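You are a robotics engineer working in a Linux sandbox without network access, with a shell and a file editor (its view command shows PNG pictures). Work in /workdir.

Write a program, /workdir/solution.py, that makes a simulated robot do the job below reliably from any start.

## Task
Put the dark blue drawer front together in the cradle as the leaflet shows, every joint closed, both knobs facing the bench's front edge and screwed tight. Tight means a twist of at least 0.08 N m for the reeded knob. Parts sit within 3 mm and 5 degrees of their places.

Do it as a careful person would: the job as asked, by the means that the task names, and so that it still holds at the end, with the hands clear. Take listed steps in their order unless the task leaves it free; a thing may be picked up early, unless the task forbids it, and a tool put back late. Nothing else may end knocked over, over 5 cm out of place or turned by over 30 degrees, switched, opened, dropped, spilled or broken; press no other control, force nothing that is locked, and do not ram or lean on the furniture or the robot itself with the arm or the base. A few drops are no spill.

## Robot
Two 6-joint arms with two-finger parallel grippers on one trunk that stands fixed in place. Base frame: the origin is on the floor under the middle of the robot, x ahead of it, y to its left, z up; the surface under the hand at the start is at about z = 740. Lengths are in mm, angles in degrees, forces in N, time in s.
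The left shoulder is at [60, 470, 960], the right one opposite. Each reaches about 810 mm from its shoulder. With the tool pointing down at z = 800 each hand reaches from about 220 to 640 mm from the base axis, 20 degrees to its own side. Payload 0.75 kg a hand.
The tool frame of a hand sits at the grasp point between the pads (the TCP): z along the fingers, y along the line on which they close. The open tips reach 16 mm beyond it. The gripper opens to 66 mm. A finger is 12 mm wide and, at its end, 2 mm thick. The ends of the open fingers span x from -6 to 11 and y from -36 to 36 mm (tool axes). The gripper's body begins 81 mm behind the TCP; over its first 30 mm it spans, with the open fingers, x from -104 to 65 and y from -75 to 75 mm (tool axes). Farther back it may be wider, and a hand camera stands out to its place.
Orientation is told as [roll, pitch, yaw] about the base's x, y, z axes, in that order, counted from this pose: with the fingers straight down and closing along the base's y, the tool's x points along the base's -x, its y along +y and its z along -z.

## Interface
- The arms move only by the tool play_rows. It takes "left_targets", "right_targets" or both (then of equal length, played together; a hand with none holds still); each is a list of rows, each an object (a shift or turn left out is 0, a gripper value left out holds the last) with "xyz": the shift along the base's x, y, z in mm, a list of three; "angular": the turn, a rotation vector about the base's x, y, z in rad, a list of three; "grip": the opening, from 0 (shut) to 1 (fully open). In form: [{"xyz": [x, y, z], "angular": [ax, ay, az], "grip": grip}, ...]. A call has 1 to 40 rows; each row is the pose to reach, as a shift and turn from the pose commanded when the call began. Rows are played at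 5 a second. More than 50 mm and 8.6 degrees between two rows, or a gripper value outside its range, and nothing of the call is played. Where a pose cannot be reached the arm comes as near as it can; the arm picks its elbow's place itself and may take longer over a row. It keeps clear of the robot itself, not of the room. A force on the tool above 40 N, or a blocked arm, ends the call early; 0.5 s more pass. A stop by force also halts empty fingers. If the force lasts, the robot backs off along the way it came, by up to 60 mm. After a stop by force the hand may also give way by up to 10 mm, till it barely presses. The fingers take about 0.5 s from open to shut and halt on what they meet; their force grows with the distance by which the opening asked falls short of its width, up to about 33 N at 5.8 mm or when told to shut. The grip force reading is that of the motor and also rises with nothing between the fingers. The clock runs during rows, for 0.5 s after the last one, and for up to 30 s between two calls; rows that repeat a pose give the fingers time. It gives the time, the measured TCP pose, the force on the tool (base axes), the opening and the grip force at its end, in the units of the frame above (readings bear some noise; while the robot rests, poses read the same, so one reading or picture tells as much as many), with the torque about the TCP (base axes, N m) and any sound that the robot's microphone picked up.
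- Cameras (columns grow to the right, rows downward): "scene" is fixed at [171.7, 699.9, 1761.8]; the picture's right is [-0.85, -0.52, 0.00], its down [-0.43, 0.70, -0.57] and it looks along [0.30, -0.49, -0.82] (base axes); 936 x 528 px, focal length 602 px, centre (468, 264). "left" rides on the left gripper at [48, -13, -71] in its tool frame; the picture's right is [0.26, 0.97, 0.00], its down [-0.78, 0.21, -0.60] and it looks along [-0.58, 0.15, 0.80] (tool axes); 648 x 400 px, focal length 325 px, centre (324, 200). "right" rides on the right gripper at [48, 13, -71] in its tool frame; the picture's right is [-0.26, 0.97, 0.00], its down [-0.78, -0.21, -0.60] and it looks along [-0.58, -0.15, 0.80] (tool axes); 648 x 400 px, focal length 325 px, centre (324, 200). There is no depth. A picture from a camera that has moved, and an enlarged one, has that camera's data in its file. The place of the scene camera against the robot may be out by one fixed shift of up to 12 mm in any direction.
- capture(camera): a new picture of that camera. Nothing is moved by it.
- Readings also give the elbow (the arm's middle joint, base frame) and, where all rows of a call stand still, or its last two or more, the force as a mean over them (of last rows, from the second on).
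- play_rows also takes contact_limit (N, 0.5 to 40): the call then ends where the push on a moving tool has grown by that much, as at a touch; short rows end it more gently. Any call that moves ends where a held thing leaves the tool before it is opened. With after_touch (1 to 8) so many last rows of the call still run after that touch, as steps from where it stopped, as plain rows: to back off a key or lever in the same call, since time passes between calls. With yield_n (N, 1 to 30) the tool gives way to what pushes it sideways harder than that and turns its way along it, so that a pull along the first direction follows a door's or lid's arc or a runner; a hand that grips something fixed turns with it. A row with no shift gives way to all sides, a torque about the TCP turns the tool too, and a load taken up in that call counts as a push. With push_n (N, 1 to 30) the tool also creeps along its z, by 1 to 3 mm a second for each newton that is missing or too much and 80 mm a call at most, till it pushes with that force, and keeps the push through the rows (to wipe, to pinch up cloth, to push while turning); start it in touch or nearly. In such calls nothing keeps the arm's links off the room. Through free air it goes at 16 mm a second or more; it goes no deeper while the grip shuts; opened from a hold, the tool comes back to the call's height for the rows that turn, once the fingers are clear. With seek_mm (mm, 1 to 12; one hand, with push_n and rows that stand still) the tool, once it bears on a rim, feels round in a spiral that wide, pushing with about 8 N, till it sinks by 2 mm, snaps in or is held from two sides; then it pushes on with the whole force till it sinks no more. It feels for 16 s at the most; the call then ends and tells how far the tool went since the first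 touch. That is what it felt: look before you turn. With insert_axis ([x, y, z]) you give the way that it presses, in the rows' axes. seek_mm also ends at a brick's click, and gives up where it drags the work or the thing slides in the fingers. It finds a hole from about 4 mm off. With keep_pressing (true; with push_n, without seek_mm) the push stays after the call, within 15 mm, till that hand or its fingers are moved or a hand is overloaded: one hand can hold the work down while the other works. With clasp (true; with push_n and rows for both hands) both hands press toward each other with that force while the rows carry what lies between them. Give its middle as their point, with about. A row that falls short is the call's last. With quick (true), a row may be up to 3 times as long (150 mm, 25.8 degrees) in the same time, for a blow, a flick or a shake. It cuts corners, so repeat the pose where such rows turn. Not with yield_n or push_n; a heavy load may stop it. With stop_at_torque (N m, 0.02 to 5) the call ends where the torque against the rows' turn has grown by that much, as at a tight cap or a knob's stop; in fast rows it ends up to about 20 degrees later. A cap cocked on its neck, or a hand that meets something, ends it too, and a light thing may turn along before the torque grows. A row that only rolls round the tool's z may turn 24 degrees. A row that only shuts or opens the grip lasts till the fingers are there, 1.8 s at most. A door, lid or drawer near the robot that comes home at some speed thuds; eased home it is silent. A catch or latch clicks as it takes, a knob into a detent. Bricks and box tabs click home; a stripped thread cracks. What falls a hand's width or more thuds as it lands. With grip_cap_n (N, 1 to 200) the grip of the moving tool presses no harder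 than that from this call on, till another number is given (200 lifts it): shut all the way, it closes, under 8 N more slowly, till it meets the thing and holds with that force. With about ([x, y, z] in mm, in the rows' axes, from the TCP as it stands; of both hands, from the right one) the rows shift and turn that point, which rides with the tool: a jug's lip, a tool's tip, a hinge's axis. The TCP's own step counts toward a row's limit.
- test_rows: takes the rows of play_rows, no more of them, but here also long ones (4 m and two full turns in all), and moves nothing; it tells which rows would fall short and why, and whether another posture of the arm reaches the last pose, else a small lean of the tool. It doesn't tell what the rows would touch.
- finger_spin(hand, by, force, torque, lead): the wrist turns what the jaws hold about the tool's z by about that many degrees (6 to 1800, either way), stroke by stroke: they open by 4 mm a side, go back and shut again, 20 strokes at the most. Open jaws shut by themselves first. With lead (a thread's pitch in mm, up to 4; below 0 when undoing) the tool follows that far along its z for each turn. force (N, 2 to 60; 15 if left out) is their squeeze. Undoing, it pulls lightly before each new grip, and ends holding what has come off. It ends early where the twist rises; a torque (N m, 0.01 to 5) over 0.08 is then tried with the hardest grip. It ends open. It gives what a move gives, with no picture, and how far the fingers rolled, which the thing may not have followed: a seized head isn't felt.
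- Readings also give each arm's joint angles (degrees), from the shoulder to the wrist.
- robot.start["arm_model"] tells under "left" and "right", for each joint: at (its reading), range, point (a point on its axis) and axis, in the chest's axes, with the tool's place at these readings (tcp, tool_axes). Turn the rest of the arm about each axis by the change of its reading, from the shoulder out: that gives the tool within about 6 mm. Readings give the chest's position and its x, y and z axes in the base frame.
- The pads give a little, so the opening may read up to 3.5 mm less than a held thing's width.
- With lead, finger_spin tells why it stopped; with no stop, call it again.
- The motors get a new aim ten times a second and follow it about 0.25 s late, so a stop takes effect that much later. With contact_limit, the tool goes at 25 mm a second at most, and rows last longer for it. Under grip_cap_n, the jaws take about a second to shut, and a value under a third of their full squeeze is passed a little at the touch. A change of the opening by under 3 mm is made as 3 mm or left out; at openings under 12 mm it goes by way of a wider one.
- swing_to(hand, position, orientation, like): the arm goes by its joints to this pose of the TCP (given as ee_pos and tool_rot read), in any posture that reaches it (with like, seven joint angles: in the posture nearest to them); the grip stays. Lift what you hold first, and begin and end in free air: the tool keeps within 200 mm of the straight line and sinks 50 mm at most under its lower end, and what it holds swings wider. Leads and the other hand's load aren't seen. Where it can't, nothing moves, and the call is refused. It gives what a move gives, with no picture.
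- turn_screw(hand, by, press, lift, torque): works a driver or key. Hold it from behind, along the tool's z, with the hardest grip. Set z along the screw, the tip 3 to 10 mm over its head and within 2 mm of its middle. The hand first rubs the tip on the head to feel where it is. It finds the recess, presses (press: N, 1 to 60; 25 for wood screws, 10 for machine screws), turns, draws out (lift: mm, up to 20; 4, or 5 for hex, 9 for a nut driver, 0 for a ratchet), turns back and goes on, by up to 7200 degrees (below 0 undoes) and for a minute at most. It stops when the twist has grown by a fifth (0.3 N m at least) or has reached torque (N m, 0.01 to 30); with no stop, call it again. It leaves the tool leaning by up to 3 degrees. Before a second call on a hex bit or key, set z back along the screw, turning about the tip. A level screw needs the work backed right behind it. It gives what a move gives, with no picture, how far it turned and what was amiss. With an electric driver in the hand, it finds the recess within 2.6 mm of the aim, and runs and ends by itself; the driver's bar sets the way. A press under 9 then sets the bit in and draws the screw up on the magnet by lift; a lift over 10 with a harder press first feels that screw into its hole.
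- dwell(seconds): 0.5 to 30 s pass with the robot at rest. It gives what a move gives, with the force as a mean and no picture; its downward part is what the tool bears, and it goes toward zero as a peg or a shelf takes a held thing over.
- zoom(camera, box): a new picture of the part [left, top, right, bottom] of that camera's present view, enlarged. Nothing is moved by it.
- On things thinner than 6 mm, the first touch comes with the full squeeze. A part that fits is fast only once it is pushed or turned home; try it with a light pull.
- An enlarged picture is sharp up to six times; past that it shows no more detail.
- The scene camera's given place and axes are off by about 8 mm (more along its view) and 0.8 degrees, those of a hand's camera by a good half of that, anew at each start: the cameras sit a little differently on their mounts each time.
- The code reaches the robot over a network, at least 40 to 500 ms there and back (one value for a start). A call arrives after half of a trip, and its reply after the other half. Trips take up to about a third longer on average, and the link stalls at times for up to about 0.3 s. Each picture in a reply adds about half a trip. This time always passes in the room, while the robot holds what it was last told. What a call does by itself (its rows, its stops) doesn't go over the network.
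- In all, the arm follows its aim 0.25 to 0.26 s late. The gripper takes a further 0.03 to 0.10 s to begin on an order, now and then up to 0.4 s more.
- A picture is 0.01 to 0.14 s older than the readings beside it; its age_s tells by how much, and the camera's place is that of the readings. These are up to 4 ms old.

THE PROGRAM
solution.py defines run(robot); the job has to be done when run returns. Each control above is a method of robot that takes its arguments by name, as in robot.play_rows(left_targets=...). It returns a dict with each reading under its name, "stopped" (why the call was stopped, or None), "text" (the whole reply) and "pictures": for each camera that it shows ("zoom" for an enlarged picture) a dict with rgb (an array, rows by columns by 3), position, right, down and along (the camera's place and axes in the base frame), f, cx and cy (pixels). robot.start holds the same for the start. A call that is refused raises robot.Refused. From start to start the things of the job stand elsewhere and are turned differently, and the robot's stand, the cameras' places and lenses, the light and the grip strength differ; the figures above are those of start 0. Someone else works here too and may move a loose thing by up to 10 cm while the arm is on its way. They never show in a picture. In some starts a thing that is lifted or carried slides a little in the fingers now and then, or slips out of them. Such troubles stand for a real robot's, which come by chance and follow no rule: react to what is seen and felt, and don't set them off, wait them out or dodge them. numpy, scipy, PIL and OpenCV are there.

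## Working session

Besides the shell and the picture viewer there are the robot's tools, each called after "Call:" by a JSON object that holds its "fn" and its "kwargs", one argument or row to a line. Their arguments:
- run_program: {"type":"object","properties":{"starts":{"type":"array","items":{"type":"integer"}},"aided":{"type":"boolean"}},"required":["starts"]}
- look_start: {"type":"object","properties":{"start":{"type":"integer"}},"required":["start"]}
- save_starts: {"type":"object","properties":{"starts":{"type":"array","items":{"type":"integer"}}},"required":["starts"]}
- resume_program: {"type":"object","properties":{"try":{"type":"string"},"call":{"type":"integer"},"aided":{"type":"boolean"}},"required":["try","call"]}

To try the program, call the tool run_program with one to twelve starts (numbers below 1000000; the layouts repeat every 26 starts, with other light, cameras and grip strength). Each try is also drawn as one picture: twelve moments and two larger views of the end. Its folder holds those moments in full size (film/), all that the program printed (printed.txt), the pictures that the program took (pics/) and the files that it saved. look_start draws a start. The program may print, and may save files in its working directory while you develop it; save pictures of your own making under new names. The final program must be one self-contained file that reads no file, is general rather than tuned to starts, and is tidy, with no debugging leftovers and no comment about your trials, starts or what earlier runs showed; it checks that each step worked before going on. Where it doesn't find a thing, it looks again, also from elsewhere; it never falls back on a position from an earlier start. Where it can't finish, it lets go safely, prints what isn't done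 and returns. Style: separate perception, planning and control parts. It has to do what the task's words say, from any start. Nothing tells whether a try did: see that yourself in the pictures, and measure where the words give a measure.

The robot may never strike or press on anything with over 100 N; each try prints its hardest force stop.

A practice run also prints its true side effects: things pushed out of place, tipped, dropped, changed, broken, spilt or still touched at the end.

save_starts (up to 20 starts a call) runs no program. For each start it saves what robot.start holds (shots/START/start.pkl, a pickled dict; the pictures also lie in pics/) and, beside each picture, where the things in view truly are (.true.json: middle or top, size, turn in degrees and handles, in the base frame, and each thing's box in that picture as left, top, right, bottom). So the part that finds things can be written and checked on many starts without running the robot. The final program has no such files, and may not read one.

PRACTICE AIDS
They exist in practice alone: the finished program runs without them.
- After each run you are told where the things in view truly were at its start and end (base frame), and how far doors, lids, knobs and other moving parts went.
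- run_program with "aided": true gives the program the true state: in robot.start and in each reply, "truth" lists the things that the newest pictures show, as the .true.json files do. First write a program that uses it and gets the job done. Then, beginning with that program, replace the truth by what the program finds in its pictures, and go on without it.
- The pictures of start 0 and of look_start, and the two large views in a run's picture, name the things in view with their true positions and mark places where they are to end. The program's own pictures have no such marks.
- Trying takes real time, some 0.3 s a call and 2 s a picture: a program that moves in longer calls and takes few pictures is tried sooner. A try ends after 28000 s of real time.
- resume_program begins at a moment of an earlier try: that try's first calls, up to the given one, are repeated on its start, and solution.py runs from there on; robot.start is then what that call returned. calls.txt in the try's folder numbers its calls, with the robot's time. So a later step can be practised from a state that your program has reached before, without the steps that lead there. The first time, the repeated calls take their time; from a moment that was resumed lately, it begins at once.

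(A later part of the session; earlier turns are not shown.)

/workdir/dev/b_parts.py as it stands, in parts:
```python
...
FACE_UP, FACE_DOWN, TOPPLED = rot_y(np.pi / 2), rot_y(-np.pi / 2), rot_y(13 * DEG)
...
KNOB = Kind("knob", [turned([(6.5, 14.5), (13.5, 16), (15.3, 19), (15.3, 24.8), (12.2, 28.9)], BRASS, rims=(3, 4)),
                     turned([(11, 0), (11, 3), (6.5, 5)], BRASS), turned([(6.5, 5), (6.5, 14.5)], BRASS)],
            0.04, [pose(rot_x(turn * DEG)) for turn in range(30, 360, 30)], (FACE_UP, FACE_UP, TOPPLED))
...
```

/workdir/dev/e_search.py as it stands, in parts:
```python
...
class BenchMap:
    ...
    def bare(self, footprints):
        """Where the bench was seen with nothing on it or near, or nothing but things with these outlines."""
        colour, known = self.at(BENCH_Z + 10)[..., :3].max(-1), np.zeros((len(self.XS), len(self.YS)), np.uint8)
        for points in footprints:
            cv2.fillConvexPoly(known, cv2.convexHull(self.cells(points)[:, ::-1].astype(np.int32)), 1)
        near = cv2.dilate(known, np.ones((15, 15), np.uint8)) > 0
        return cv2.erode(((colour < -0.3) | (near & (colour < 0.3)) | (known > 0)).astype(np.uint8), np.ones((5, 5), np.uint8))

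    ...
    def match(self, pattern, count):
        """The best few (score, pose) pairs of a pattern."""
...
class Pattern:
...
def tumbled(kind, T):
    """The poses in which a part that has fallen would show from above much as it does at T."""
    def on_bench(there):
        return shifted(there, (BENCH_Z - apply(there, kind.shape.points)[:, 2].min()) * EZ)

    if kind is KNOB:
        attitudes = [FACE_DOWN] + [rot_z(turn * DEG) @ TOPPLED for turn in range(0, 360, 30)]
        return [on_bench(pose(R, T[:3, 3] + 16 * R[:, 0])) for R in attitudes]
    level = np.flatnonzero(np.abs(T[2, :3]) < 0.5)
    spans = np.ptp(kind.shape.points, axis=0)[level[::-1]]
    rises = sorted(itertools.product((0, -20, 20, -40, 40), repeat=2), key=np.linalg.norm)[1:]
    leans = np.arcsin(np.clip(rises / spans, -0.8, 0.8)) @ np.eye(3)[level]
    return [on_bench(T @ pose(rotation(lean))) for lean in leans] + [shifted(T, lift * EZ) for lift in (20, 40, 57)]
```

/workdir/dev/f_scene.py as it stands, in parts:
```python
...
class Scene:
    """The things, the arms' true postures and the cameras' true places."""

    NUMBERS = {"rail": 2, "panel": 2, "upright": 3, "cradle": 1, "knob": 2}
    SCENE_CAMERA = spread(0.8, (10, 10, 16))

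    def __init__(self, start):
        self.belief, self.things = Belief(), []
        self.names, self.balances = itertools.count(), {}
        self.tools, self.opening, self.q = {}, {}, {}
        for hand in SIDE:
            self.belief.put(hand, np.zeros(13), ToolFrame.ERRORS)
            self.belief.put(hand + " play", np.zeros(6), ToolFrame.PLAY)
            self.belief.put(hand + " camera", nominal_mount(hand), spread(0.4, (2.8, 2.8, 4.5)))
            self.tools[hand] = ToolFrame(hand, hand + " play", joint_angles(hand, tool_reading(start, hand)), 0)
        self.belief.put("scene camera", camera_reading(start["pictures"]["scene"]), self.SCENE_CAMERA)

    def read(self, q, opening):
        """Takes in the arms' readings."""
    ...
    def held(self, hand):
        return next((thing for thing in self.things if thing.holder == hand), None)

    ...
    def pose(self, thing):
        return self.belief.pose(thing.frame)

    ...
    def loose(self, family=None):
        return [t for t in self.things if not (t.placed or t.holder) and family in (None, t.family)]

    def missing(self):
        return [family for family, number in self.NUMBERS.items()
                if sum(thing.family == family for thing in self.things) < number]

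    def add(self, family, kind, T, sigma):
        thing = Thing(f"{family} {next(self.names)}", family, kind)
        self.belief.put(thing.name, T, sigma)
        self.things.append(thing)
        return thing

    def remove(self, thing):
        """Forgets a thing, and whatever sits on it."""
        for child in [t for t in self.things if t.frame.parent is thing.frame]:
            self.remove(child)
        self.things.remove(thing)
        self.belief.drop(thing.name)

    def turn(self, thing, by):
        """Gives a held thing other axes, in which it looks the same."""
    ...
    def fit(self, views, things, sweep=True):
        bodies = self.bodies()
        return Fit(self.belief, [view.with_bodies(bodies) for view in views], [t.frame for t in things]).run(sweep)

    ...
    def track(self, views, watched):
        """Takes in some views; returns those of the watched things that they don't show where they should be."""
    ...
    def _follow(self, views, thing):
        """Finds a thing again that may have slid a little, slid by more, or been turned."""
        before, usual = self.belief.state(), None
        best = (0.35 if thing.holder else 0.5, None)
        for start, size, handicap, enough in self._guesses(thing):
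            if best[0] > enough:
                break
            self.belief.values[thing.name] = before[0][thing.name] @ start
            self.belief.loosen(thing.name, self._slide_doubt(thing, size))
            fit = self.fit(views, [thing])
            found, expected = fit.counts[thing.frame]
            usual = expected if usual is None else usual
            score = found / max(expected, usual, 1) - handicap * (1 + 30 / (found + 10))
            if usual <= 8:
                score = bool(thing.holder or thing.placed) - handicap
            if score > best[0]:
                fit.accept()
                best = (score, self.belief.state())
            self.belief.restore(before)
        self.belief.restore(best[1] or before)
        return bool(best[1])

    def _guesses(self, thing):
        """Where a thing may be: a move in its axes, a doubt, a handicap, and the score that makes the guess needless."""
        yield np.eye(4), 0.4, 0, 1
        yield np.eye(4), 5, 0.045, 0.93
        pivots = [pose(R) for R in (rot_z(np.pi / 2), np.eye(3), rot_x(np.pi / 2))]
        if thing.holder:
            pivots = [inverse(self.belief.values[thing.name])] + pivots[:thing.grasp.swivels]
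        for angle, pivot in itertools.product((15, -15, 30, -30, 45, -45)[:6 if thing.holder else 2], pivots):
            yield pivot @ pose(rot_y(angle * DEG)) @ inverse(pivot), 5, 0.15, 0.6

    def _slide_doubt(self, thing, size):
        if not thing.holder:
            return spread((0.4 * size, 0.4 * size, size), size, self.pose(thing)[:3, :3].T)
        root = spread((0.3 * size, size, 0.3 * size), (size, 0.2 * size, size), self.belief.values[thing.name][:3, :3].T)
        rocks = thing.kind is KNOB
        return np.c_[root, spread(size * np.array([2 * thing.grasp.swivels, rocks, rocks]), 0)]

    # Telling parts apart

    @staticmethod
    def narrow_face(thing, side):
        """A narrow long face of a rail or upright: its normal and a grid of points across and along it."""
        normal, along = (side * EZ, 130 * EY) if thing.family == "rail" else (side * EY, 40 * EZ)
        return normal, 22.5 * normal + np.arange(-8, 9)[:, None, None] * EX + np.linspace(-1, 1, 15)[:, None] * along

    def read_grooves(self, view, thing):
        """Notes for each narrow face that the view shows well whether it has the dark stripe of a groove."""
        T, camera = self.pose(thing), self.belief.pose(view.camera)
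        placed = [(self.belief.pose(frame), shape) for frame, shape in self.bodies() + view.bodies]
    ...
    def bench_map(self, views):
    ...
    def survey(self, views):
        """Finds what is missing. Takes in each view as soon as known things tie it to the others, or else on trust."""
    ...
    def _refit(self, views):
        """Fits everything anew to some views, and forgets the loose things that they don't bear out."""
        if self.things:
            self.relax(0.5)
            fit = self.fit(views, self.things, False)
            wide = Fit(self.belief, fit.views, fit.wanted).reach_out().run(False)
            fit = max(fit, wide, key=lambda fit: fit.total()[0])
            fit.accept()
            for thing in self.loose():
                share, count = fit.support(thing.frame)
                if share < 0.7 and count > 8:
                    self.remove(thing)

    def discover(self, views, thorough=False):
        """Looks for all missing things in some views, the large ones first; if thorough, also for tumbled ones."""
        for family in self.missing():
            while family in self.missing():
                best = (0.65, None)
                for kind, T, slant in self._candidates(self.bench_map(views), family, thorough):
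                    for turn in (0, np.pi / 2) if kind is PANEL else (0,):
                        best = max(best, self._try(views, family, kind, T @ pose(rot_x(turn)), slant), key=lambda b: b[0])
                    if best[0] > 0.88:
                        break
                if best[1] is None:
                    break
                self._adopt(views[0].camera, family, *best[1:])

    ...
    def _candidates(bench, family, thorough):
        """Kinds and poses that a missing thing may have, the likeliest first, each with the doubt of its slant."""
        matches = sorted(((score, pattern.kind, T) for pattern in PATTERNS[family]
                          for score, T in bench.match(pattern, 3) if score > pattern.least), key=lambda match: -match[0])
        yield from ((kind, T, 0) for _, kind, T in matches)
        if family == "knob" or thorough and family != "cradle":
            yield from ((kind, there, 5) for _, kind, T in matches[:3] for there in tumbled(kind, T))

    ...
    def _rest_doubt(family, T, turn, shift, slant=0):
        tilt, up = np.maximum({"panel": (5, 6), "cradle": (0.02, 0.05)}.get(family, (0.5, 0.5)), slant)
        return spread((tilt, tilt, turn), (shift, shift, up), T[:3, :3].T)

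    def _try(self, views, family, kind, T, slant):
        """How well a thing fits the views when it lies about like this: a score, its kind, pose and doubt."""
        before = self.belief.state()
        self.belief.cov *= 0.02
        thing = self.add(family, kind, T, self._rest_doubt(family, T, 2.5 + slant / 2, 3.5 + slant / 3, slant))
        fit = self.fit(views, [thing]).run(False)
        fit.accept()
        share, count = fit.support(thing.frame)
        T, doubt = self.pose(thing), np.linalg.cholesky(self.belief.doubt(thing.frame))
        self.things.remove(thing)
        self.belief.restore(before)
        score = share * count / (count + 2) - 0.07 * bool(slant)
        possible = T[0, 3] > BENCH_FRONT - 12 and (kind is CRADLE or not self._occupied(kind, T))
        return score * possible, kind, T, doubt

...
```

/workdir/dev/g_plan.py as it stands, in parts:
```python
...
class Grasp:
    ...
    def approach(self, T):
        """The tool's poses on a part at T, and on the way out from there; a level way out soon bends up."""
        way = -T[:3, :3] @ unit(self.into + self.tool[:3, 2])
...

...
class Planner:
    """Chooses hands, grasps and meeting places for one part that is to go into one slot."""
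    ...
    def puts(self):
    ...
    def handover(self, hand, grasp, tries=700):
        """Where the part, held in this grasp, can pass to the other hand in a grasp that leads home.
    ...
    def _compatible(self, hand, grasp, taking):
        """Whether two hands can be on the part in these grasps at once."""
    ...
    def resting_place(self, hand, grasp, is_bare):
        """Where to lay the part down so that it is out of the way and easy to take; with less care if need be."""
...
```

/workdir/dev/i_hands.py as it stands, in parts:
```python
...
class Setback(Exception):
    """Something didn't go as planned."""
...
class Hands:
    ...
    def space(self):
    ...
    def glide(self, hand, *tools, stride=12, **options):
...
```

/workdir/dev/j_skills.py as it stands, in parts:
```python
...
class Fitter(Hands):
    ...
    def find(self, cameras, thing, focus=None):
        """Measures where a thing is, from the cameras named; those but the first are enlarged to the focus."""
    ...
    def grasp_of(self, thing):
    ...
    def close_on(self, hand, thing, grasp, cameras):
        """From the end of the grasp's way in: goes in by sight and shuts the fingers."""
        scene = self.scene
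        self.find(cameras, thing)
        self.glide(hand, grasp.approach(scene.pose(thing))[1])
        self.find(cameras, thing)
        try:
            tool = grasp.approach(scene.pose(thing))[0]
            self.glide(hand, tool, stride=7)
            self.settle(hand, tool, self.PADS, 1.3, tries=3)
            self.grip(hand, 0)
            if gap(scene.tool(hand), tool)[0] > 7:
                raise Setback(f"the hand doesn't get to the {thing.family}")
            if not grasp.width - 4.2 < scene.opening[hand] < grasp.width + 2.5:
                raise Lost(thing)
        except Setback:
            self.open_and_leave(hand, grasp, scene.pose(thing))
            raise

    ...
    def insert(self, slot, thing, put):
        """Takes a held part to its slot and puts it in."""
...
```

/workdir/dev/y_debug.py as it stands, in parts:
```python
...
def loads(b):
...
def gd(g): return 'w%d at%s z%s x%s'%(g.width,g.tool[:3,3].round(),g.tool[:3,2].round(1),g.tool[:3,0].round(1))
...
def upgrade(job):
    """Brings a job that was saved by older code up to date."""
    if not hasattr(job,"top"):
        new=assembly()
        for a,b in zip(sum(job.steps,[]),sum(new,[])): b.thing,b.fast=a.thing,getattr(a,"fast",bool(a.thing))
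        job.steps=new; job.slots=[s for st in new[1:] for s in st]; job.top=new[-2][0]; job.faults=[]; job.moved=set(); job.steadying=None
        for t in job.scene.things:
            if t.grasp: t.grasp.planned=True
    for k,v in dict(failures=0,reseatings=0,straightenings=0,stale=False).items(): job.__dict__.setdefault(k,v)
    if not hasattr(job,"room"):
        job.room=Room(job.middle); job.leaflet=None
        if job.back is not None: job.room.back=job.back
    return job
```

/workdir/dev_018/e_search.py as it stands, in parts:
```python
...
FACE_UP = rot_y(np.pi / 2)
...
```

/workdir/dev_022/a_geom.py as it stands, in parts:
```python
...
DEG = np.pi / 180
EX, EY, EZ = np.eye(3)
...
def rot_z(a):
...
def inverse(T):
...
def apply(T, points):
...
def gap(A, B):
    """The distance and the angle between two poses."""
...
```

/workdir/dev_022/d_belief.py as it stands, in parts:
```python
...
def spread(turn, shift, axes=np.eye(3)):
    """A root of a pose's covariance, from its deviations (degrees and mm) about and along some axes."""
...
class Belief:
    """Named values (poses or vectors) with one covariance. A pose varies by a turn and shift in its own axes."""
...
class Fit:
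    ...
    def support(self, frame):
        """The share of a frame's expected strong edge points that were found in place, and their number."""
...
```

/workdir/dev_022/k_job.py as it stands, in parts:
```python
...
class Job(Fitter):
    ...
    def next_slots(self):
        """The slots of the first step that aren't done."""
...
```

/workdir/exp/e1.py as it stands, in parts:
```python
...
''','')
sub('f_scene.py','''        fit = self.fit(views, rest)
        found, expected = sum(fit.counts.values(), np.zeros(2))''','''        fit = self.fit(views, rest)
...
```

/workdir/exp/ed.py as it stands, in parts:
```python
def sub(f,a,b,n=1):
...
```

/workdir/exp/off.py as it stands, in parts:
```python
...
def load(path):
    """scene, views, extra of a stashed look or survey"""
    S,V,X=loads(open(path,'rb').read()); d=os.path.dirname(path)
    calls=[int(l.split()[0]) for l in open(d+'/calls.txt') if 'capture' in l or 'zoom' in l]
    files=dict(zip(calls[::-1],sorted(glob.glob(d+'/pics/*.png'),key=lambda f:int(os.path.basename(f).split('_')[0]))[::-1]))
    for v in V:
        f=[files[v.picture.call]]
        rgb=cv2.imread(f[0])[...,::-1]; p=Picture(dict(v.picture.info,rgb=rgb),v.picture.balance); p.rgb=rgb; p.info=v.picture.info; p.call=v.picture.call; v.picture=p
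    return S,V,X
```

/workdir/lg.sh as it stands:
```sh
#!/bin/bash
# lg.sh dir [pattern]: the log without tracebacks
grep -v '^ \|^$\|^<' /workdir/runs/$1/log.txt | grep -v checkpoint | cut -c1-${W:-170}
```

```bash
cd /workdir && ./lg.sh 022_start25 | grep -n "knob\|SETBACK\|survey" | sed -E 's/(survey tied [0-9]+ of [0-9]+).*(kn[0-9]+\[[^]]*\]).*(kn[0-9]+\[[^]]*\]).*/\1 \2 \3/' | cut -c1-170 | head -50; ls runs/022_start25 | grep survey; python3 exp/s1.py runs/022_start25/survey0011.pkl knob 2>&1 | cut -c1-150 | tail -40
```

```text
1:[11 10] survey tied 8 of 8 pa8[ 418 -215  757] pa11[ 670 -213  747] mu18[376 393 750] ra101[378 104 751] ra104[463  57 763] mu111[487 393 750] mu117[646 321 749] cr209[
3:[13 35] SETBACK Lost("the upright isn't where it should be") ['take_stock', 'identify', 'expect']
4:[28 58] survey tied 8 of 8 pa8[ 416 -214  758] pa11[ 668 -210  747] ra101[375 105 751] ra104[460  59 763] mu111[483 394 749] mu117[642 323 749] cr209[522  91 740] kn252
112:[194 264] SETBACK Lost("the upright isn't where it should be") ['fill', 'pick', 'glide', 'follow']
113:[209 285] survey tied 7 of 8 pa8[ 420 -223  757] pa11[ 673 -221  748] ra101[380  97 750] ra104[528  81 774] st117[529 -77 847] cr209[527  82 740] kn252[ 380 -333  740
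196:[324 422] SETBACK Lost("the panel isn't where it should be") ['fill', 'deliver', 'pass_on', 'travel', 'follow']
197:[339 446] survey tied 7 of 8 pa8[528  -4 846] ra101[381  91 749] ra104[529  75 774] st117[528 -82 847] cr209[528  76 740] kn252[ 381 -339  739] st307[529 233 847] kn3
291:[489 632] PICK knob 350 left w30 at[-11.  -0.  -0.] z[-1.  0.  0.] x[ 0.  1. -0.] cost 2.5 q [  -1.   28.  103.  -11.   45. -104.] left knob
292:[491 642]     look knob 350 d9.3/17.6 11/11 11/29 20/28 20/28 10/30 28/29   ERR [-3.   1.4 12.5]
293:[493 644]     look knob 350 d0.2/0.0 32/35 16/34 12/30 15/31 14/32 20/32 15/31 15/34 19/33 LOST  ERR [-2.9  1.6 12.6]
294:[493 644] SETBACK Lost("the knob isn't where it should be") ['fill', 'pick', 'close_on', 'find', 'expect']
295:[508 666] survey tied 5 of 8 pa8[528   0 846] ra101[527  79 919] ra104[527  80 774] st117[527 -78 847] cr209[527  80 740] kn252[ 381 -335  740] st307[528 238 847] mu3
296:[509 672] PICK knob 252 right w30 at[-29.  -0.  -0.] z[1. 0. 0.] x[ 0.  0. -1.] cost 6.1 q [ 25.  16. 120.  -0.  43.  -6.] left knob
297:[511 680]     look knob 252 d2.1/0.6 3/5 39/47 37/45   ERR [ 0.8 -1.5  0.4]
298:[513 682]     look knob 252 d0.2/0.4 2/2 53/61 53/58   ERR [ 0.9 -1.7  0.4]
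299:[518 687]     look knob 252 d3.8/4.2 0/0 53/56   ERR [ 1.8 -1.2  0.4]
301:[518 687] INSERT right knob right cost 1.2 q [  66.   54.   75. -106.   68.   12.]
302:[520 696]     look knob 252 d3.1/2.7 47/58 43/56 51/57   ERR [1.4 1.  0.5]
303:[524 706]     look knob 252 d0.6/0.7 144/164 94/100   ERR [0.4 1.5 0.5]
305:[527 708]     look knob 252 d0.3/0.8 135/155 90/100 89/99   ERR [0.1 1.  0.3]
307:[527 708]   STEP right knob 12.0 [0. 0. 0.]
309:[530 709]     look knob 252 d0.0/0.5 134/149 89/98 88/97   ERR [-0.   1.3  0.5]
312:[536 713]     look knob 252 d0.9/0.4 128/155 85/97 82/97   ERR [-2.4 -0.2 -0.2]
315:[543 718]     look knob 252 d0.3/0.5 126/155 85/97 88/97   ERR [-1.9  0.7 -0. ]
318:[548 720]     look knob 252 d0.5/0.4 129/151 85/98 81/95   ERR [-2.3  0.4  0.5]
320:[548 720]   STEP right knob 12.0 [0. 0. 0.]
322:[551 722]     look knob 252 d0.8/0.2 132/148 88/96 87/95   ERR [0.  0.3 1. ]
324:[553 722]     look knob 252 d0.5/0.4 136/149 88/97 92/99   ERR [-0.   0.2  0.8]
325:[556 730]     look knob 252 d0.4/0.4 102/173 83/87   ERR [-5.7  0.3  0.2]
327:[563 735]     look knob 252 d0.9/2.2 103/184 69/82 76/84   ERR [-5. -1.  1.]
330:[568 738]     look knob 252 d0.3/0.2 102/178 80/85   ERR [-5.  -1.1  1.4]
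332:[568 738]   STEP right knob 12.0 [0. 0. 0.]
334:[571 739]     look knob 252 d0.2/0.6 152/173 87/93   ERR [-0.6 -0.   0.6]
337:[578 744]     look knob 252 d0.3/0.2 121/184 81/89 81/89   ERR [-11.5  -1.    0.7]
339:[582 746]     look knob 252 d0.6/0.2 113/166 74/90 71/91   ERR [-7.4 -0.4 -1.7]
341:[585 747]     look knob 252 d1.1/0.4 100/169 83/88   ERR [-11.5  -0.6   0.3]
343:[585 747]   STEP right knob 12.0 [0.  0.  1.6]
345:[588 749]     look knob 252 d0.1/0.3 149/165 88/92   ERR [-1.  -0.7  1.2]
348:[593 752]     look knob 252 d0.2/0.2 159/177 79/86 79/86   ERR [-1.6 -0.9  0.3]
350:[596 753]     look knob 252 d0.2/0.3 157/173 80/86   ERR [-1.1 -1.   0.2]
352:[596 753]   STEP right knob 12.0 [ 0.  -0.  -1.6]
355:[600 755]     look knob 252 d0.2/0.2 125/140 89/93   ERR [-0.5 -1.2  0.4]
357:[600 755]   PUSH right knob 5
360:[603 757]     look knob 252 d0.3/0.4 123/143 90/94   ERR [-1.1 -1.1  0.5]
362:[609 765]     look knob 252 d6.4/0.8 77/197 12/23 12/21 16/24 13/45 12/21 12/21 19/19 12/22   ERR [-32.    0.6  -4.1]
363:[610 767] TIGHTEN right knob
368:[625 782]     look knob 252 d1.2/0.7 47/47 33/40 32/38   ERR [-1.4  1.4 -1.7]
369:[628 785]     look knob 252 d0.6/0.3 34/38 46/56 47/55   ERR [-0.4  2.  -1.5]
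371:[629 786]   knob lift 4.2 at [-3.6 -0.  -2.1] true [('kn', 498, 12, 846), ('kn', 503, 503, 754), ('pa', 515, 12, 846), ('pa', 516, 170, 846), ('ra', 521, 92, 920), ('
376:[635 808]     look knob 252 d1.3/0.3 50/53 59/69 59/70   ERR [-0.7  1.1 -0.2]
survey0011.pkl
survey0028.pkl
survey0209.pkl
survey0339.pkl
survey0508.pkl
survey0734.pkl
survey0744.pkl
survey0762.pkl
  try 8 knob 5 [520. 507. 751.] [ 1.   0.  -0.2] -> [520. 505. 753.] [1.   0.01 0.01] [0.01 0.01 1.  ] 0.41 0.1s
  try 8 knob 5 [518. 515. 751.] [ 0.8  0.5 -0.2] -> [522. 511. 744.] [ 0.82  0.4  -0.4 ] [-0.4  -0.05  0.91] 0.54 0.1s
  try 8 knob 5 [512. 521. 751.] [ 0.5  0.8 -0.2] -> [513. 519. 752.] [0.39 0.92 0.  ] [0.   0.01 1.  ] 0.33 0.1s
  try 8 knob 5 [504. 523. 751.] [ 0.   1.  -0.2] -> [506. 519. 752.] [-0.11  0.99 -0.03] [-0.03  0.02  1.  ] 0.35 0.1s
  try 8 knob 5 [496. 521. 751.] [-0.5  0.8 -0.2] -> [492. 517. 758.] [-0.72  0.69  0.02] [ 0.02 -0.    1.  ] 0.59 0.1s
  try 8 knob 5 [490. 515. 751.] [-0.8  0.5 -0.2] -> [485. 508. 759.] [-0.99  0.15 -0.08] [-0.08  0.11  0.99] 0.51 0.1s
  try 8 knob 5 [488. 507. 751.] [-1.   0.  -0.2] -> [486. 503. 757.] [-0.99 -0.05 -0.14] [-0.14  0.07  0.99] 0.55 0.1s
  try 8 knob 5 [490. 499. 751.] [-0.8 -0.5 -0.2] -> [487. 497. 760.] [-0.92 -0.4  -0.04] [-0.04  0.1   0.99] 0.52 0.1s
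  try 8 knob 5 [496. 493. 751.] [-0.5 -0.8 -0.2] -> [496. 489. 759.] [-0.47 -0.88 -0.06] [-0.06  0.01  1.  ] 0.26 0.1s
  try 8 knob 5 [504. 491. 751.] [-0.  -1.  -0.2] -> [501. 488. 756.] [-0.17 -0.97 -0.19] [-0.19  0.05  0.98] 0.32 0.1s
  try 8 knob 5 [512. 493. 751.] [ 0.5 -0.8 -0.2] -> [513. 494. 753.] [ 0.47 -0.88 -0.03] [-0.03  0.    1.  ] 0.34 0.1s
  try 8 knob 5 [518. 499. 751.] [ 0.8 -0.5 -0.2] -> [518. 498. 746.] [ 0.7  -0.38 -0.6 ] [-0.6   0.02  0.8 ] 0.58 0.1s
  try 8 knob 5 [318. 804. 769.] [0. 0. 1.] -> [324. 805. 767.] [-0.06  0.01  1.  ] [ 1.   -0.01 -0.06] 0.30 0.1s
  try 8 knob 5 [334. 804. 751.] [ 1.   0.  -0.2] -> [342. 807. 751.] [ 0.99  0.01 -0.1 ] [-0.1  -0.04  0.99] 0.15 0.1s
  try 8 knob 5 [332. 812. 751.] [ 0.8  0.5 -0.2] -> [337. 815. 756.] [ 0.84  0.44 -0.32] [-0.32 -0.    0.95] 0.25 0.1s
  try 8 knob 5 [326. 818. 751.] [ 0.5  0.8 -0.2] -> [318. 821. 748.] [ 0.49  0.83 -0.27] [-0.27 -0.    0.96] 0.23 0.1s
  try 8 knob 5 [318. 820. 751.] [ 0.   1.  -0.2] -> [328. 822. 750.] [-0.03  0.98 -0.2 ] [-0.2  -0.01  0.98] 0.24 0.1s
  try 8 knob 5 [310. 818. 751.] [-0.5  0.8 -0.2] -> [316. 825. 755.] [-0.6   0.78 -0.16] [-0.16  0.02  0.99] 0.15 0.1s
  try 8 knob 5 [304. 812. 751.] [-0.8  0.5 -0.2] -> [296. 821. 757.] [-0.84  0.54 -0.02] [-0.02 -0.02  1.  ] 0.20 0.1s
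  try 8 knob 5 [302. 804. 751.] [-1.   0.  -0.2] -> [299. 811. 755.] [-0.98  0.09 -0.16] [-0.16  0.01  0.99] 0.31 0.1s
  try 8 knob 5 [304. 796. 751.] [-0.8 -0.5 -0.2] -> [302. 792. 746.] [-0.91 -0.4  -0.1 ] [-0.1  -0.04  0.99] 0.12 0.1s
  try 8 knob 5 [310. 790. 751.] [-0.5 -0.8 -0.2] -> [316. 796. 757.] [-0.49 -0.83 -0.25] [-0.25  0.    0.97] 0.10 0.1s
  try 8 knob 5 [318. 788. 751.] [-0.  -1.  -0.2] -> [324. 798. 758.] [-0.2  -0.96 -0.18] [-0.18 -0.03  0.98] 0.21 0.1s
  try 8 knob 5 [326. 790. 751.] [ 0.5 -0.8 -0.2] -> [325. 796. 748.] [ 0.56 -0.81 -0.16] [-0.16  0.01  0.99] 0.37 0.1s
  try 8 knob 5 [332. 796. 751.] [ 0.8 -0.5 -0.2] -> [332. 802. 749.] [ 0.84 -0.47 -0.27] [-0.27  0.01  0.96] 0.21 0.1s
  try 8 knob 5 [ 258. -123.  769.] [0. 0. 1.] -> [ 258. -123.  769.] [0. 0. 1.] [1. 0. 0.] -0.00 0.0s
  try 8 knob 5 [ 274. -123.  751.] [ 1.   0.  -0.2] -> [ 278. -119.  749.] [ 0.97 -0.04 -0.22] [-0.22 -0.01  0.98] 0.26 0.1s
  try 8 knob 5 [ 272. -115.  751.] [ 0.8  0.5 -0.2] -> [ 272. -115.  751.] [ 0.84  0.49 -0.22] [-0.22  0.    0.97] -0.07 0.0s
  try 8 knob 5 [ 266. -109.  751.] [ 0.5  0.8 -0.2] -> [ 266. -109.  751.] [ 0.49  0.84 -0.22] [-0.22  0.    0.97] -0.07 0.0s
  try 8 knob 5 [ 258. -107.  751.] [ 0.   1.  -0.2] -> [ 258. -107.  751.] [ 0.    0.97 -0.22] [-0.22  0.    0.97] -0.00 0.0s
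  try 8 knob 5 [ 250. -109.  751.] [-0.5  0.8 -0.2] -> [ 250. -109.  751.] [-0.49  0.84 -0.22] [-0.22  0.    0.97] -0.00 0.1s
  try 8 knob 5 [ 244. -115.  751.] [-0.8  0.5 -0.2] -> [ 249. -111.  748.] [-0.86  0.46 -0.22] [-0.22  0.01  0.98] 0.00 0.1s
  try 8 knob 5 [ 242. -123.  751.] [-1.   0.  -0.2] -> [ 242. -123.  751.] [-0.97  0.   -0.22] [-0.22 -0.    0.97] 0.00 0.1s
  try 8 knob 5 [ 244. -131.  751.] [-0.8 -0.5 -0.2] -> [ 254. -137.  755.] [-0.87 -0.43 -0.25] [-0.25 -0.01  0.97] 0.00 0.1s
  try 8 knob 5 [ 250. -137.  751.] [-0.5 -0.8 -0.2] -> [ 257. -144.  757.] [-0.53 -0.79 -0.32] [-0.32 -0.02  0.95] 0.00 0.1s
  try 8 knob 5 [ 258. -139.  751.] [-0.  -1.  -0.2] -> [ 260. -139.  752.] [-0.01 -0.97 -0.23] [-0.23 -0.    0.97] 0.18 0.1s
  try 8 knob 5 [ 266. -137.  751.] [ 0.5 -0.8 -0.2] -> [ 266. -137.  751.] [ 0.49 -0.84 -0.22] [-0.22  0.    0.97] -0.07 0.1s
  try 8 knob 5 [ 272. -131.  751.] [ 0.8 -0.5 -0.2] -> [ 278. -122.  746.] [ 0.79 -0.57 -0.22] [-0.22 -0.02  0.98] 0.33 0.1s
8 8 15.3s pa/pa[3 0 0] pa/pa[ 6  0 -3] up/st[1 1 0] ra/ra[1 1 1] ra/ra[2 1 1] up/mu[1 2 0] up/st[3 2 0] cradle [524.5  91.4] 0.1 kn/kn[ 2 -1  0] kn/kn
[('panel 8', '1.00/104'), ('panel 11', '1.00/97'), ('upright 18', '0.92/89'), ('rail 101', '1.00/129'), ('rail 104', '0.93/70'), ('upright 111', '0.95
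```

```bash
cd /workdir && cat > exp/k5.py <<'E'
# knob attitudes found in surveys: k5.py files...
import sys; sys.path.insert(0,'/workdir/exp')
from off import *
old=Scene._try; R=[]
def tr(self,views,family,kind,T,sl):
    r=old(self,views,family,kind,T,sl)
    if kind is KNOB: R.append((r[0]+0.0,len(views),sl,apply(r[2],-16*EX),r[2][2,0]))
    return r
Scene._try=tr
def att(z): return 'up' if z<-0.7 else 'down' if z>0.7 else 'side'
for f in sys.argv[1:]:
    S,V,_=load(f)
    for t in S.loose('knob'): S.remove(t)
    if 'knob' not in S.missing(): continue
    R.clear(); t0=time.time(); tied=S.survey(V); o=[]
    for t in S.loose('knob'):
        c=apply(S.pose(t),-16*EX); best={}
        near=[r for r in R if np.linalg.norm(r[3]-c)<25]; n=min([r[1] for r in near if r[0]>0.65] or [0])
        for r in near:
            if r[1]==n: best[att(r[4])]=max(best.get(att(r[4]),0),round(float(r[0]),2))
        o.append('%s %s n%d %s'%(c.round().astype(int),att(S.pose(t)[2,0]),n,best))
    print(f[5:],len(tied),'%.0fs'%(time.time()-t0),S.missing(),*o,flush=True)
E
python3 exp/k5.py runs/022_start25/survey0{011,028,209,339,508,734,762}.pkl; grep -h "knob" runs/022_start25/printed.txt | head
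```

```text
022_start25/survey0011.pkl 8 16s [] [ 377 -324  756] up n1 {'up': 0.67, 'down': 0.64, 'side': 0.68} [504 506 756] up n4 {'up': 0.71, 'down': 0.68, 'side': 0.76}
022_start25/survey0028.pkl 8 9s [] [ 375 -325  756] up n7 {'up': 0.82, 'down': 0.66, 'side': 0.48} [502 505 756] down n7 {'up': 0.73, 'down': 0.8, 'side': 0.6}
022_start25/survey0209.pkl 8 10s [] [ 380 -334  756] up n7 {'up': 0.84, 'down': 0.52, 'side': 0.54} [510 497 756] up n7 {'up': 0.82, 'down': 0.8, 'side': 0.6}
022_start25/survey0339.pkl 8 9s [] [509 492 754] down n6 {'up': 0.77, 'down': 0.8, 'side': 0.57} [ 380 -339  755] up n6 {'up': 0.79, 'down': 0.72, 'side': 0.58}
022_start25/survey0508.pkl 8 11s [] [ 383 -335  756] up n5 {'up': 0.79, 'down': 0.57, 'side': 0.54} [509 494 756] up n5 {'up': 0.57, 'down': 0.68, 'side': 0.76}
022_start25/survey0734.pkl 8 8s [] [512 496 752] down n5 {'up': 0.71, 'down': 0.68, 'side': 0.76}
022_start25/survey0762.pkl 8 19s ['knob']
Setback: the knob isn't where it should be
Setback: the knob isn't where it should be
Setback: the knob isn't where it should be
Setback: the knob isn't where it should be
Not done: left knob
```

```bash
cd /workdir && cat > /tmp/ed4.py <<'E'
import sys; sys.path.insert(0,'/workdir/exp')
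from ed import *
sub('e_search.py','''        attitudes = [FACE_DOWN] + [rot_z(turn * DEG) @ TOPPLED for turn in range(0, 360, 30)]
        return [on_bench(pose(R, T[:3, 3] + 16 * R[:, 0])) for R in attitudes]''','''        attitudes = [FACE_UP, FACE_DOWN] + [rot_z(turn * DEG) @ TOPPLED for turn in range(0, 360, 30)]
        return [on_bench(pose(R, apply(T, -16 * EX) + 16 * R[:, 0])) for R in attitudes]''')
sub('f_scene.py','''        self.belief, self.things = Belief(), []
''','''        self.belief, self.things, self.fallen = Belief(), [], set()
''')
sub('f_scene.py','''            self.remove(child)
        self.things.remove(thing)
''','''            self.remove(child)
        if thing.holder or thing.placed:
            self.fallen.add(thing.family)
        self.things.remove(thing)
''')
sub('f_scene.py','''        yield np.eye(4), 5, 0.045, 0.93
''','''        yield np.eye(4), 5, 0.045, 0.93
        if thing.kind is KNOB and thing in self.loose():
            T = self.pose(thing)
            yield from ((inverse(T) @ there, 4, 0.07, 0.78) for there in tumbled(KNOB, T))
            return
''')
sub('f_scene.py','''        for start, size, handicap, enough in self._guesses(thing):''','''        for start, size, handicap, enough in list(self._guesses(thing)):''')
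sub('f_scene.py','''            return spread((0.4 * size, 0.4 * size, size), size, self.pose(thing)[:3, :3].T)''','''            rolls = thing.kind is KNOB and not thing.placed
            turn, shift = ((0.2, 0.2, 2), (1, 1, 0.2)) if rolls else ((0.4, 0.4, 1), 1)
            return size * spread(turn, shift, self.pose(thing)[:3, :3].T)''')
sub('f_scene.py','''                if share < 0.7 and count > 8:''','''                if share < self.PROOF[thing.kind is KNOB] + 0.05 and count > 8:''')
sub('f_scene.py','''                best = (0.65, None)
                for kind, T, slant in self._candidates(self.bench_map(views), family, thorough):''','''                best = (self.PROOF[family == "knob"], None)
                for kind, T, slant in self._candidates(self.bench_map(views), family, thorough):''')
sub('f_scene.py','''    SCENE_CAMERA = spread(0.8, (10, 10, 16))
''','''    SCENE_CAMERA = spread(0.8, (10, 10, 16))
    PROOF = {"rail": 0.65, "panel": 0.65, "upright": 0.65, "cradle": 0.65, "knob": 0.52}
''')
sub('f_scene.py','self.PROOF[thing.kind is KNOB]','self.PROOF[thing.family]')
sub('f_scene.py','self.PROOF[family == "knob"]','self.PROOF[family]')
sub('f_scene.py','''    @staticmethod
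    def _candidates(bench, family, thorough):''','''    def _candidates(self, bench, family, thorough):''')
sub('f_scene.py','''        if family == "knob" or thorough and family != "cradle":
            yield from ((kind, there, 5) for _, kind, T in matches[:3] for there in tumbled(kind, T))''','''        for slant in [1] * (family == "knob" and family in self.fallen) + [5] * (thorough and family != "cradle"):
            yield from ((kind, there, slant) for _, kind, T in matches[:3] for there in tumbled(kind, T))''')
sub('f_scene.py','''        thing = self.add(family, kind, T, self._rest_doubt(family, T, 2.5 + slant / 2, 3.5 + slant / 3, slant))''','''        turn = 10 if kind is KNOB else 2.5 + slant / 2
        thing = self.add(family, kind, T, self._rest_doubt(family, T, turn, 3.5 + slant / 3, slant))''')
sub('f_scene.py','- 0.07 * bool(slant)','- 0.03 * np.sqrt(slant)')
sub('j_skills.py','''        scene = self.scene
        self.find(cameras, thing)
        self.glide(hand, grasp.approach(scene.pose(thing))[1])
        self.find(cameras, thing)
        try:
            tool = grasp.approach(scene.pose(thing))[0]
''','''        scene, planned = self.scene, self.scene.pose(thing)

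        def sighted():
            self.find(cameras, thing)
            if gap(scene.pose(thing), planned)[1] > 25 * DEG and not thing.holder:
                raise Setback(f"the {thing.family} lies otherwise than it seemed to")
            return grasp.approach(scene.pose(thing))

        self.glide(hand, sighted()[1])
        tool = sighted()[0]
        try:
''')
sub('y_debug.py','''    if not hasattr(job,"room"):''','''    job.scene.__dict__.setdefault("fallen",set())
    if not hasattr(job,"room"):''')
E
python3 /tmp/ed4.py; sed -i "s|    S,V,X=loads(open(path,'rb').read()); d=|    S,V,X=loads(open(path,'rb').read()); S.__dict__.setdefault('fallen',set()); d=|" exp/off.py
python3 exp/k5.py runs/022_start25/survey0{011,028,209,339,508,734,762}.pkl; G="SETBACK.*knob" ./br.sh 022 | grep -B1 SETB | head -30;  G="SETBACK.*knob" ./br.sh 020 | grep -B1 SETB | head -30
```

```text
022_start25/survey0011.pkl 8 7s [] [ 377 -326  756] up n1 {'up': 0.67} [507 503 756] up n5 {'up': 0.81}
022_start25/survey0028.pkl 8 3s [] [503 505 756] up n7 {'up': 0.86} [ 375 -325  756] up n7 {'up': 0.85}
022_start25/survey0209.pkl 8 2s [] [510 497 755] up n7 {'up': 0.91} [ 380 -334  756] up n7 {'up': 0.82}
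022_start25/survey0339.pkl 8 3s [] [511 491 755] up n6 {'up': 0.91} [ 381 -339  755] up n6 {'up': 0.75}
022_start25/survey0508.pkl 8 2s [] [ 382 -335  756] up n5 {'up': 0.79} [508 495 756] up n5 {'up': 0.75}
022_start25/survey0734.pkl 8 2s [] [511 496 756] up n0 {}
022_start25/survey0762.pkl 8 2s [] [511 496 756] up n5 {'up': 0.78}
== 022_start15
[241 416] SETBACK Setback('not found: knob') ['take_stock', 'survey']
[276 496] SETBACK Setback('not found: knob') ['take_stock', 'survey']
[311 579] SETBACK Setback('not found: knob') ['take_stock', 'survey']
[346 665] SETBACK Setback('not found: knob') ['take_stock', 'survey']
[381 754] SETBACK Setback('not found: knob') ['take_stock', 'survey']
--
== 022_start17
[632 1140] SETBACK Lost("the knob isn't where it should be") ['fill', 'pick', 'glide', 'follow']
[656 1186] SETBACK Setback('there is no room to lay the knob down') ['fill', 'deliver', 'move_aside']
[657 1192] SETBACK Setback('there is no room to lay the knob down') ['deliver', 'move_aside']
[658 1197] SETBACK Setback('there is no room to lay the knob down') ['deliver', 'move_aside']
[659 1203] SETBACK Setback('there is no room to lay the knob down') []
== 022_start18
[758 1204] SETBACK Lost("the knob isn't where it should be") ['fill', 'deliver', 'insert', 'fit', 'find', 'expect']
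--
== 022_start21
[625 986] SETBACK Lost("the knob isn't where it should be") ['fill', 'pick', 'close_on', 'find', 'expect']
--
== 022_start25
[493 644] SETBACK Lost("the knob isn't where it should be") ['fill', 'pick', 'close_on', 'find', 'expect']
[719 942] SETBACK Lost("the knob isn't where it should be") ['fill', 'pick', 'close_on', 'find', 'expect']
[747 993] SETBACK Lost("the knob isn't where it should be") ['fill', 'pick', 'close_on', 'find', 'expect']
[765 1028] SETBACK Lost("the knob isn't where it should be") ['fill', 'pick', 'close_on', 'find', 'expect']
== 020_start1
[380 496] SETBACK Lost("the knob isn't where it should be") ['fill', 'pick', 'close_on', 'find', 'expect']
--
== 020_start7
[398 631] SETBACK Lost("the knob isn't where it should be") ['fill', 'pick', 'glide', 'follow']
[432 696] SETBACK Setback('not found: knob') ['take_stock', 'survey']
[467 762] SETBACK Setback('not found: knob') ['take_stock', 'survey']
[502 826] SETBACK Setback('not found: knob') ['take_stock', 'survey']
[537 890] SETBACK Setback('not found: knob') ['take_stock', 'survey']
[575 970] SETBACK Lost("the knob isn't where it should be") ['fill', 'pick', 'close_on', 'find', 'expect']
[610 1031] SETBACK Setback('not found: knob') ['take_stock', 'survey']
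```

```bash
cd /workdir && cat > exp/k6.py <<'E'
# close looks at loose knobs: as run, and from a wrong attitude
import sys,re; sys.path.insert(0,'/workdir/exp')
from off import *
def att(T): z=T[2,0]; return 'U' if z<-0.7 else 'D' if z>0.7 else 'S%d'%np.degrees(np.arctan2(T[1,0],T[0,0]))
for d in sys.argv[1:]:
    o=[]
    for l in open(d+'/log.txt'):
        m=re.match(r'\[(\d+) \d+\]\s+look knob',l)
        if not m: continue
        f=d+'/look%04d.pkl'%int(m[1]); S,V,X=loads(open(f,'rb').read())
        if X[0].holder or X[0].placed: continue
        r=[]
        for k in (None,0,1,5):
            S,V,X=load(f); t=X[0]
            if k is not None: S.belief.values[t.name]=tumbled(KNOB,S.pose(t))[k]
            a=att(S.pose(t)); lost=S.track(V,X); r.append((a+'>' if k is None else '')+('LOST' if lost else att(S.pose(t))))
            if k is None: r[-1]+='(%.2f)'%S.fit(V,[t],False).support(t.frame)[0]
        o.append(m[1]+':'+','.join(r))
    print(d[5:],*o,flush=True)
E
(python3 exp/k6.py runs/022_start{14,16,17,18,19,20,21,25} > /tmp/k6a.txt 2>&1 & python3 exp/k6.py runs/020_start* > /tmp/k6b.txt 2>&1; wait); cat /tmp/k6a.txt /tmp/k6b.txt | cut -c1-420
```

```text
022_start14 442:U>U(0.87),U,U,U 444:U>U(0.98),U,U,U 677:U>U(0.80),U,U,U 679:U>U(0.83),U,U,U
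022_start16 390:U>U(0.91),U,U,U 392:U>U(0.98),U,U,U 487:U>U(0.87),U,U,U 489:U>U(0.96),U,U,U 504:U>U(0.91),U,D,U 509:U>U(0.76),U,U,U 511:U>U(0.81),U,U,U
022_start17 491:U>U(0.90),U,U,U 493:U>U(0.93),U,U,U 627:U>U(0.83),U,U,U 629:U>U(0.83),U,U,U 650:D>D(0.96),LOST,D,LOST 652:D>D(0.94),LOST,D,LOST
022_start18 557:U>U(0.94),U,U,U 559:U>U(0.95),U,U,U 690:U>U(1.00),U,U,U 692:U>U(0.95),U,U,U 705:U>U(1.00),U,D,U 709:U>U(0.76),U,U,U 711:U>U(0.90),U,U,U
022_start19 435:U>U(0.91),U,U,U 437:U>U(0.97),U,U,U 641:U>U(0.74),U,U,U 643:U>U(0.89),U,U,U 658:U>U(0.75),U,U,U 662:U>U(0.72),U,U,U 664:U>U(0.90),U,U,U
022_start20 71:U>U(0.93),U,U,U 73:U>U(0.96),U,U,U 86:U>U(0.88),U,D,U 396:U>U(0.88),U,U,U 398:U>U(0.95),U,U,U 573:U>U(0.84),U,U,U 575:U>U(0.88),U,U,U
022_start21 489:U>U(0.94),U,U,U 491:U>U(0.98),U,U,U 625:U>LOST(0.00),LOST,LOST,LOST 643:U>U(0.95),U,U,U 645:U>U(0.95),U,U,U
022_start25 491:D>U(0.98),U,U,U 493:D>U(0.95),U,U,U 511:U>U(0.83),U,U,U 513:U>U(0.89),U,U,U 719:S161>U(0.82),U,U,U 747:S-42>U(0.97),U,U,U 765:S-23>U(1.00),U,U,U
020_start0 406:U>U(0.85),U,U,U 408:U>U(0.93),U,U,U 547:U>U(1.00),U,U,U 549:U>U(1.00),U,U,U 562:U>U(1.00),U,D,U 566:U>U(0.81),U,U,U 568:U>U(0.88),U,U,U
020_start1 380:U>LOST(0.00),LOST,LOST,LOST 398:U>U(0.85),U,U,U 400:U>U(0.97),U,U,U 536:U>U(0.75),U,U,U 538:U>U(0.88),U,U,U
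020_start11
020_start12 407:U>U(0.91),U,U,U 409:U>U(0.93),U,U,U 581:U>U(0.85),U,U,U 583:U>U(0.93),U,U,U
020_start17
020_start2 497:U>U(0.98),U,U,U 499:U>U(0.94),U,U,U 640:U>U(0.91),U,U,U 642:U>U(0.97),U,U,U
020_start3 410:U>U(0.90),U,U,U 412:U>U(0.98),U,U,U 607:U>U(0.74),U,U,U 609:U>U(0.81),U,U,U
020_start4 443:U>U(0.90),U,U,U 445:U>U(0.90),U,U,U 578:U>U(0.71),U,U,U 580:U>U(0.91),U,U,U
020_start5 385:U>U(0.96),U,U,U 387:U>U(0.97),U,U,U 501:U>U(0.96),U,U,U 503:U>U(0.94),U,U,U 517:U>U(0.92),U,U,U 521:U>U(0.81),U,U,U 523:U>U(0.97),U,U,U
020_start6
020_start7 393:U>U(0.98),U,U,U 395:U>U(0.97),U,U,U 575:U>LOST(0.18),LOST,D,D
020_start8 488:U>U(0.96),U,U,U 490:U>U(0.97),U,U,U 632:U>U(0.80),U,U,U 634:U>U(0.92),U,U,U
```

```bash
cd /workdir && ./lg.sh 022_start17 | awk -F'[][ ]' '$2>=620' | cut -c1-330 | head -30; ls runs/022_start17 | grep "state\|survey" | tail -6; python3 mont.py /tmp/a.png 2 0.9 runs/022_start17/look0629.jpg runs/022_start17/look0650.jpg runs/022_start17/look0652.jpg runs/022_start17/look065[5-7].jpg
```

```text
[624 1124]     look rail 125 d3.9/1.1 184/207 31/32   ERR [-2.   3.7  0.8]
[624 1124]     lift -0.1..1.0 aside 2.4 [-0.9 -0.8  0.4] rot [ 0.1  1.2 -0.3] lean 0.0 F 
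[624 1124]     lift -0.5..0.9 aside 1.5 [-0.9  0.1  0.2] rot [ 0.1 -1.4  0.4] lean -0.5 F 
[624 1124] INSPECT [] [] 2.4 [-0.9 -0.8  0.4] [-0.1 -0.3  1. ] [-1.3 -1.2  1.1] [-1.  -1.5  0.8] [-0.2 -0.1 -1. ] [-0.2 -1.9 -0.1] [-2.4 -0.8  1.2] [-1.1 -2.1 -0.9]
[624 1124]   TRUE [('kn', 402, -359, 754), ('kn', 453, 167, 846), ('mu', 471, 89, 847), ('pa', 465, 9, 846), ('pa', 465, 167, 846), ('ra', 471, 89, 774), ('ra', 471, 89, 
[625 1126] PICK knob 123 right w30 at[-29.  -0.  -0.] z[1. 0. 0.] x[ 0.  0. -1.] cost 6.0 q [ 18.  17. 117.   0.  45.   4.] right knob
[627 1131]     look knob 123 d1.2/0.2 0/0 45/54 43/50   ERR [ 0.5 -1.  -1.8]
[629 1133]     look knob 123 d0.3/0.2 0/0 57/71 59/71   ERR [ 0.3 -1.2 -1.6]
[632 1140]   ! play_rows stopped in row 6 (right hand): the held thing left the tool; the commanded pose is now the measured one | stopped in row 6 (right hand): the held
[632 1140] SETBACK Lost("the knob isn't where it should be") ['fill', 'pick', 'glide', 'follow']
[647 1166] survey tied 4 of 8 pa11[468  12 847] pa14[469 172 846] cr37[470  93 740] kn80[464 170 846] ra125[467  92 921] ra128[469  92 775] st134[467 -66 847] st152[469 2
[648 1172] PICK knob 195 right w30 at[-11.  -0.  -0.] z[-1.  0.  0.] x[0. 0. 1.] cost 6.5 q [  9.  22. 110.   7.  56.  13.] right knob
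[650 1177]     look knob 195 d24.7/13.9 0/0 2/31 19/30 28/28   
[652 1180]     look knob 195 d0.9/0.4 0/0 31/34 32/34   
[656 1186]     look knob 195 d1.3/1.6 0/0 31/33   ERR [-1.5 -0.5 -0.7]
[656 1186]   held w30 at[-12.   0.  -0.] z[-1.  0.  0.] x[0. 0. 1.] width 28.7
[656 1186] SETBACK Setback('there is no room to lay the knob down') ['fill', 'deliver', 'move_aside']
[657 1192] SETBACK Setback('there is no room to lay the knob down') ['deliver', 'move_aside']
[658 1197] SETBACK Setback('there is no room to lay the knob down') ['deliver', 'move_aside']
[659 1203] SETBACK Setback('there is no room to lay the knob down') []
[662 1215] END Not done: right knob
state0657_t1192.10.pkl
state0658_t1197.30.pkl
survey0011.pkl
survey0082.pkl
survey0207.pkl
survey0647.pkl
```

View /tmp/a.png

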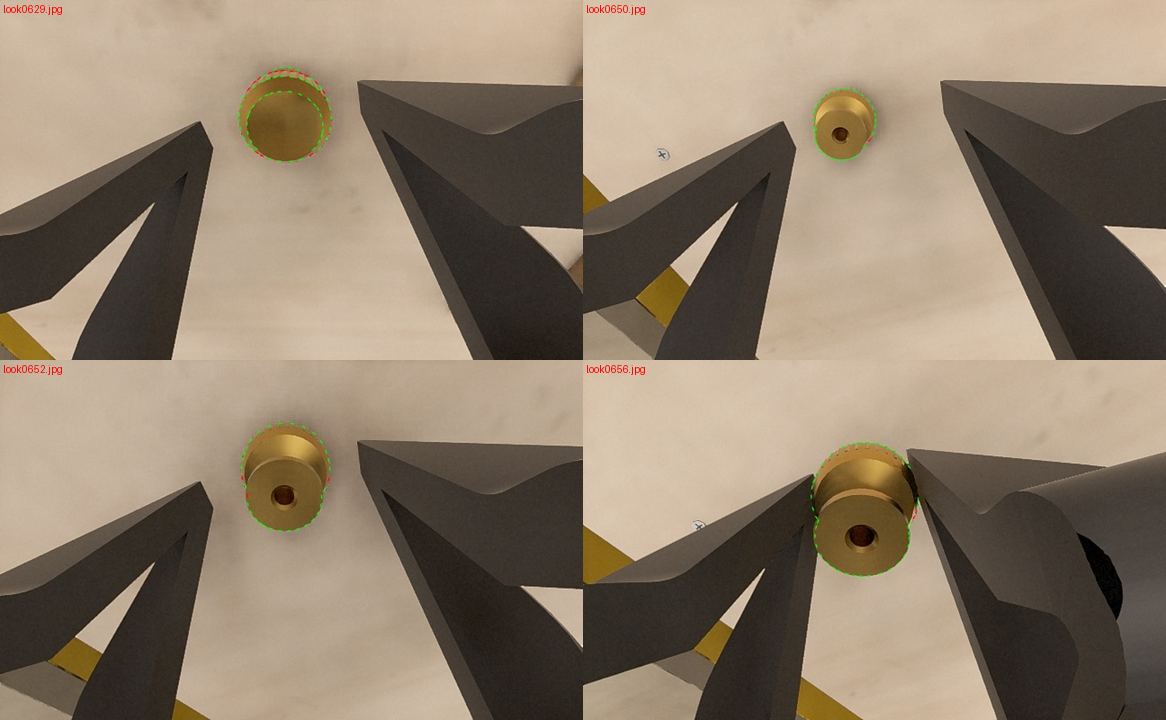

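```bash
cd /workdir && cat > exp/c1.py <<'E'
import sys; sys.path.insert(0,'/workdir/exp')
from off import *
job=upgrade(loads(open(glob.glob('runs/022_start17/state0657*')[0],'rb').read())); S=job.scene
t=S.held('right'); slot=job.next_slots()[0]; sp=job.space(); g=job.grasp_of(t); print(slot.title,gd(g),job.bare.mean(), S.pose(S.cradle)[:3,3])
P=Planner(sp,t,slot); print('puts',[(h,gd(gr),round(o.cost,1)) for (h,gr),o in P.puts.items()][:6],len(P.puts))
print('compat',sum(P._compatible('right',g,o.grasp) for o in P.puts.values()))
t0=time.time(); m=P.handover('right',g); print('handover',m and (m.cost,gd(m.grasp)),time.time()-t0)
t0=time.time(); o=P.resting_place('right',g,job.is_bare); print('rest',o and o.cost,time.time()-t0)
t0=time.time(); o=P.resting_place('right',g,lambda p:True); print('rest all',o and (o.cost,o.pose[:3,3],o.pose[:3,0]),time.time()-t0)
cv2.imwrite('/tmp/a.png',cv2.resize(job.bare*255,None,fx=2,fy=2))
E
python3 exp/c1.py; cat exp/k3.py
```

```text
right knob w30 at[-12.   0.  -0.] z[-1.  0.  0.] x[0. 0. 1.] 0.701277590828723 [471.62  93.24 740.11]
puts [] 0
compat 0
handover None 7.724761962890625e-05
rest None 3.558607578277588
rest all None 4.446504592895508
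# planning for tumbled knobs
import sys; sys.path.insert(0,'/workdir/exp')
from off import *
job=upgrade(loads(open(glob.glob('runs/020_start7/state0392*')[0] if glob.glob('runs/020_start7/state0392*') else sorted(glob.glob('runs/020_start7/state03*'))[-2],'rb').read()))
S=job.scene; print(describe(S)); t=[k for k in S.loose('knob')][0]; slot=job.steps[-1][int(sys.argv[1])]
for xy in ((339,533),(420,400),(340,60),(400,-300),(580,-250))[::1]:
  for name,T in zip(['down']+list(range(0,360,30)),tumbled(KNOB,pose(FACE_UP,(*xy,740)))):
    if name in (30,60,120,150,210,240,300,330) : continue
    sp=job.space().with_thing(t,T); t0=time.time(); P=Planner(sp,t,slot); o=P.best_pick(); s='%s %s: '%(xy,name)
    if o:
        g=o.grasp.squared or o.grasp; s+='%s %s c%.1f '%(o.arm.hand,gd(g),o.cost)
        if P.put(o.arm.hand,g,4*DEG): s+='PUT'
        elif (m:=P.handover(o.arm.hand,g)): s+='PASS %s %.1f'%(gd(m.grasp),m.cost)
        else:
            r=P.resting_place(o.arm.hand,g,job.is_bare); s+='LAY %s'%(r and (r.pose[:3,3].round(),float(r.pose[2,0].round(1)),round(np.degrees(np.arctan2(r.pose[1,0],r.pose[0,0]))),round(float(r.cost),1)),)
    print(s,'%.0fs'%(time.time()-t0),flush=True)
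```

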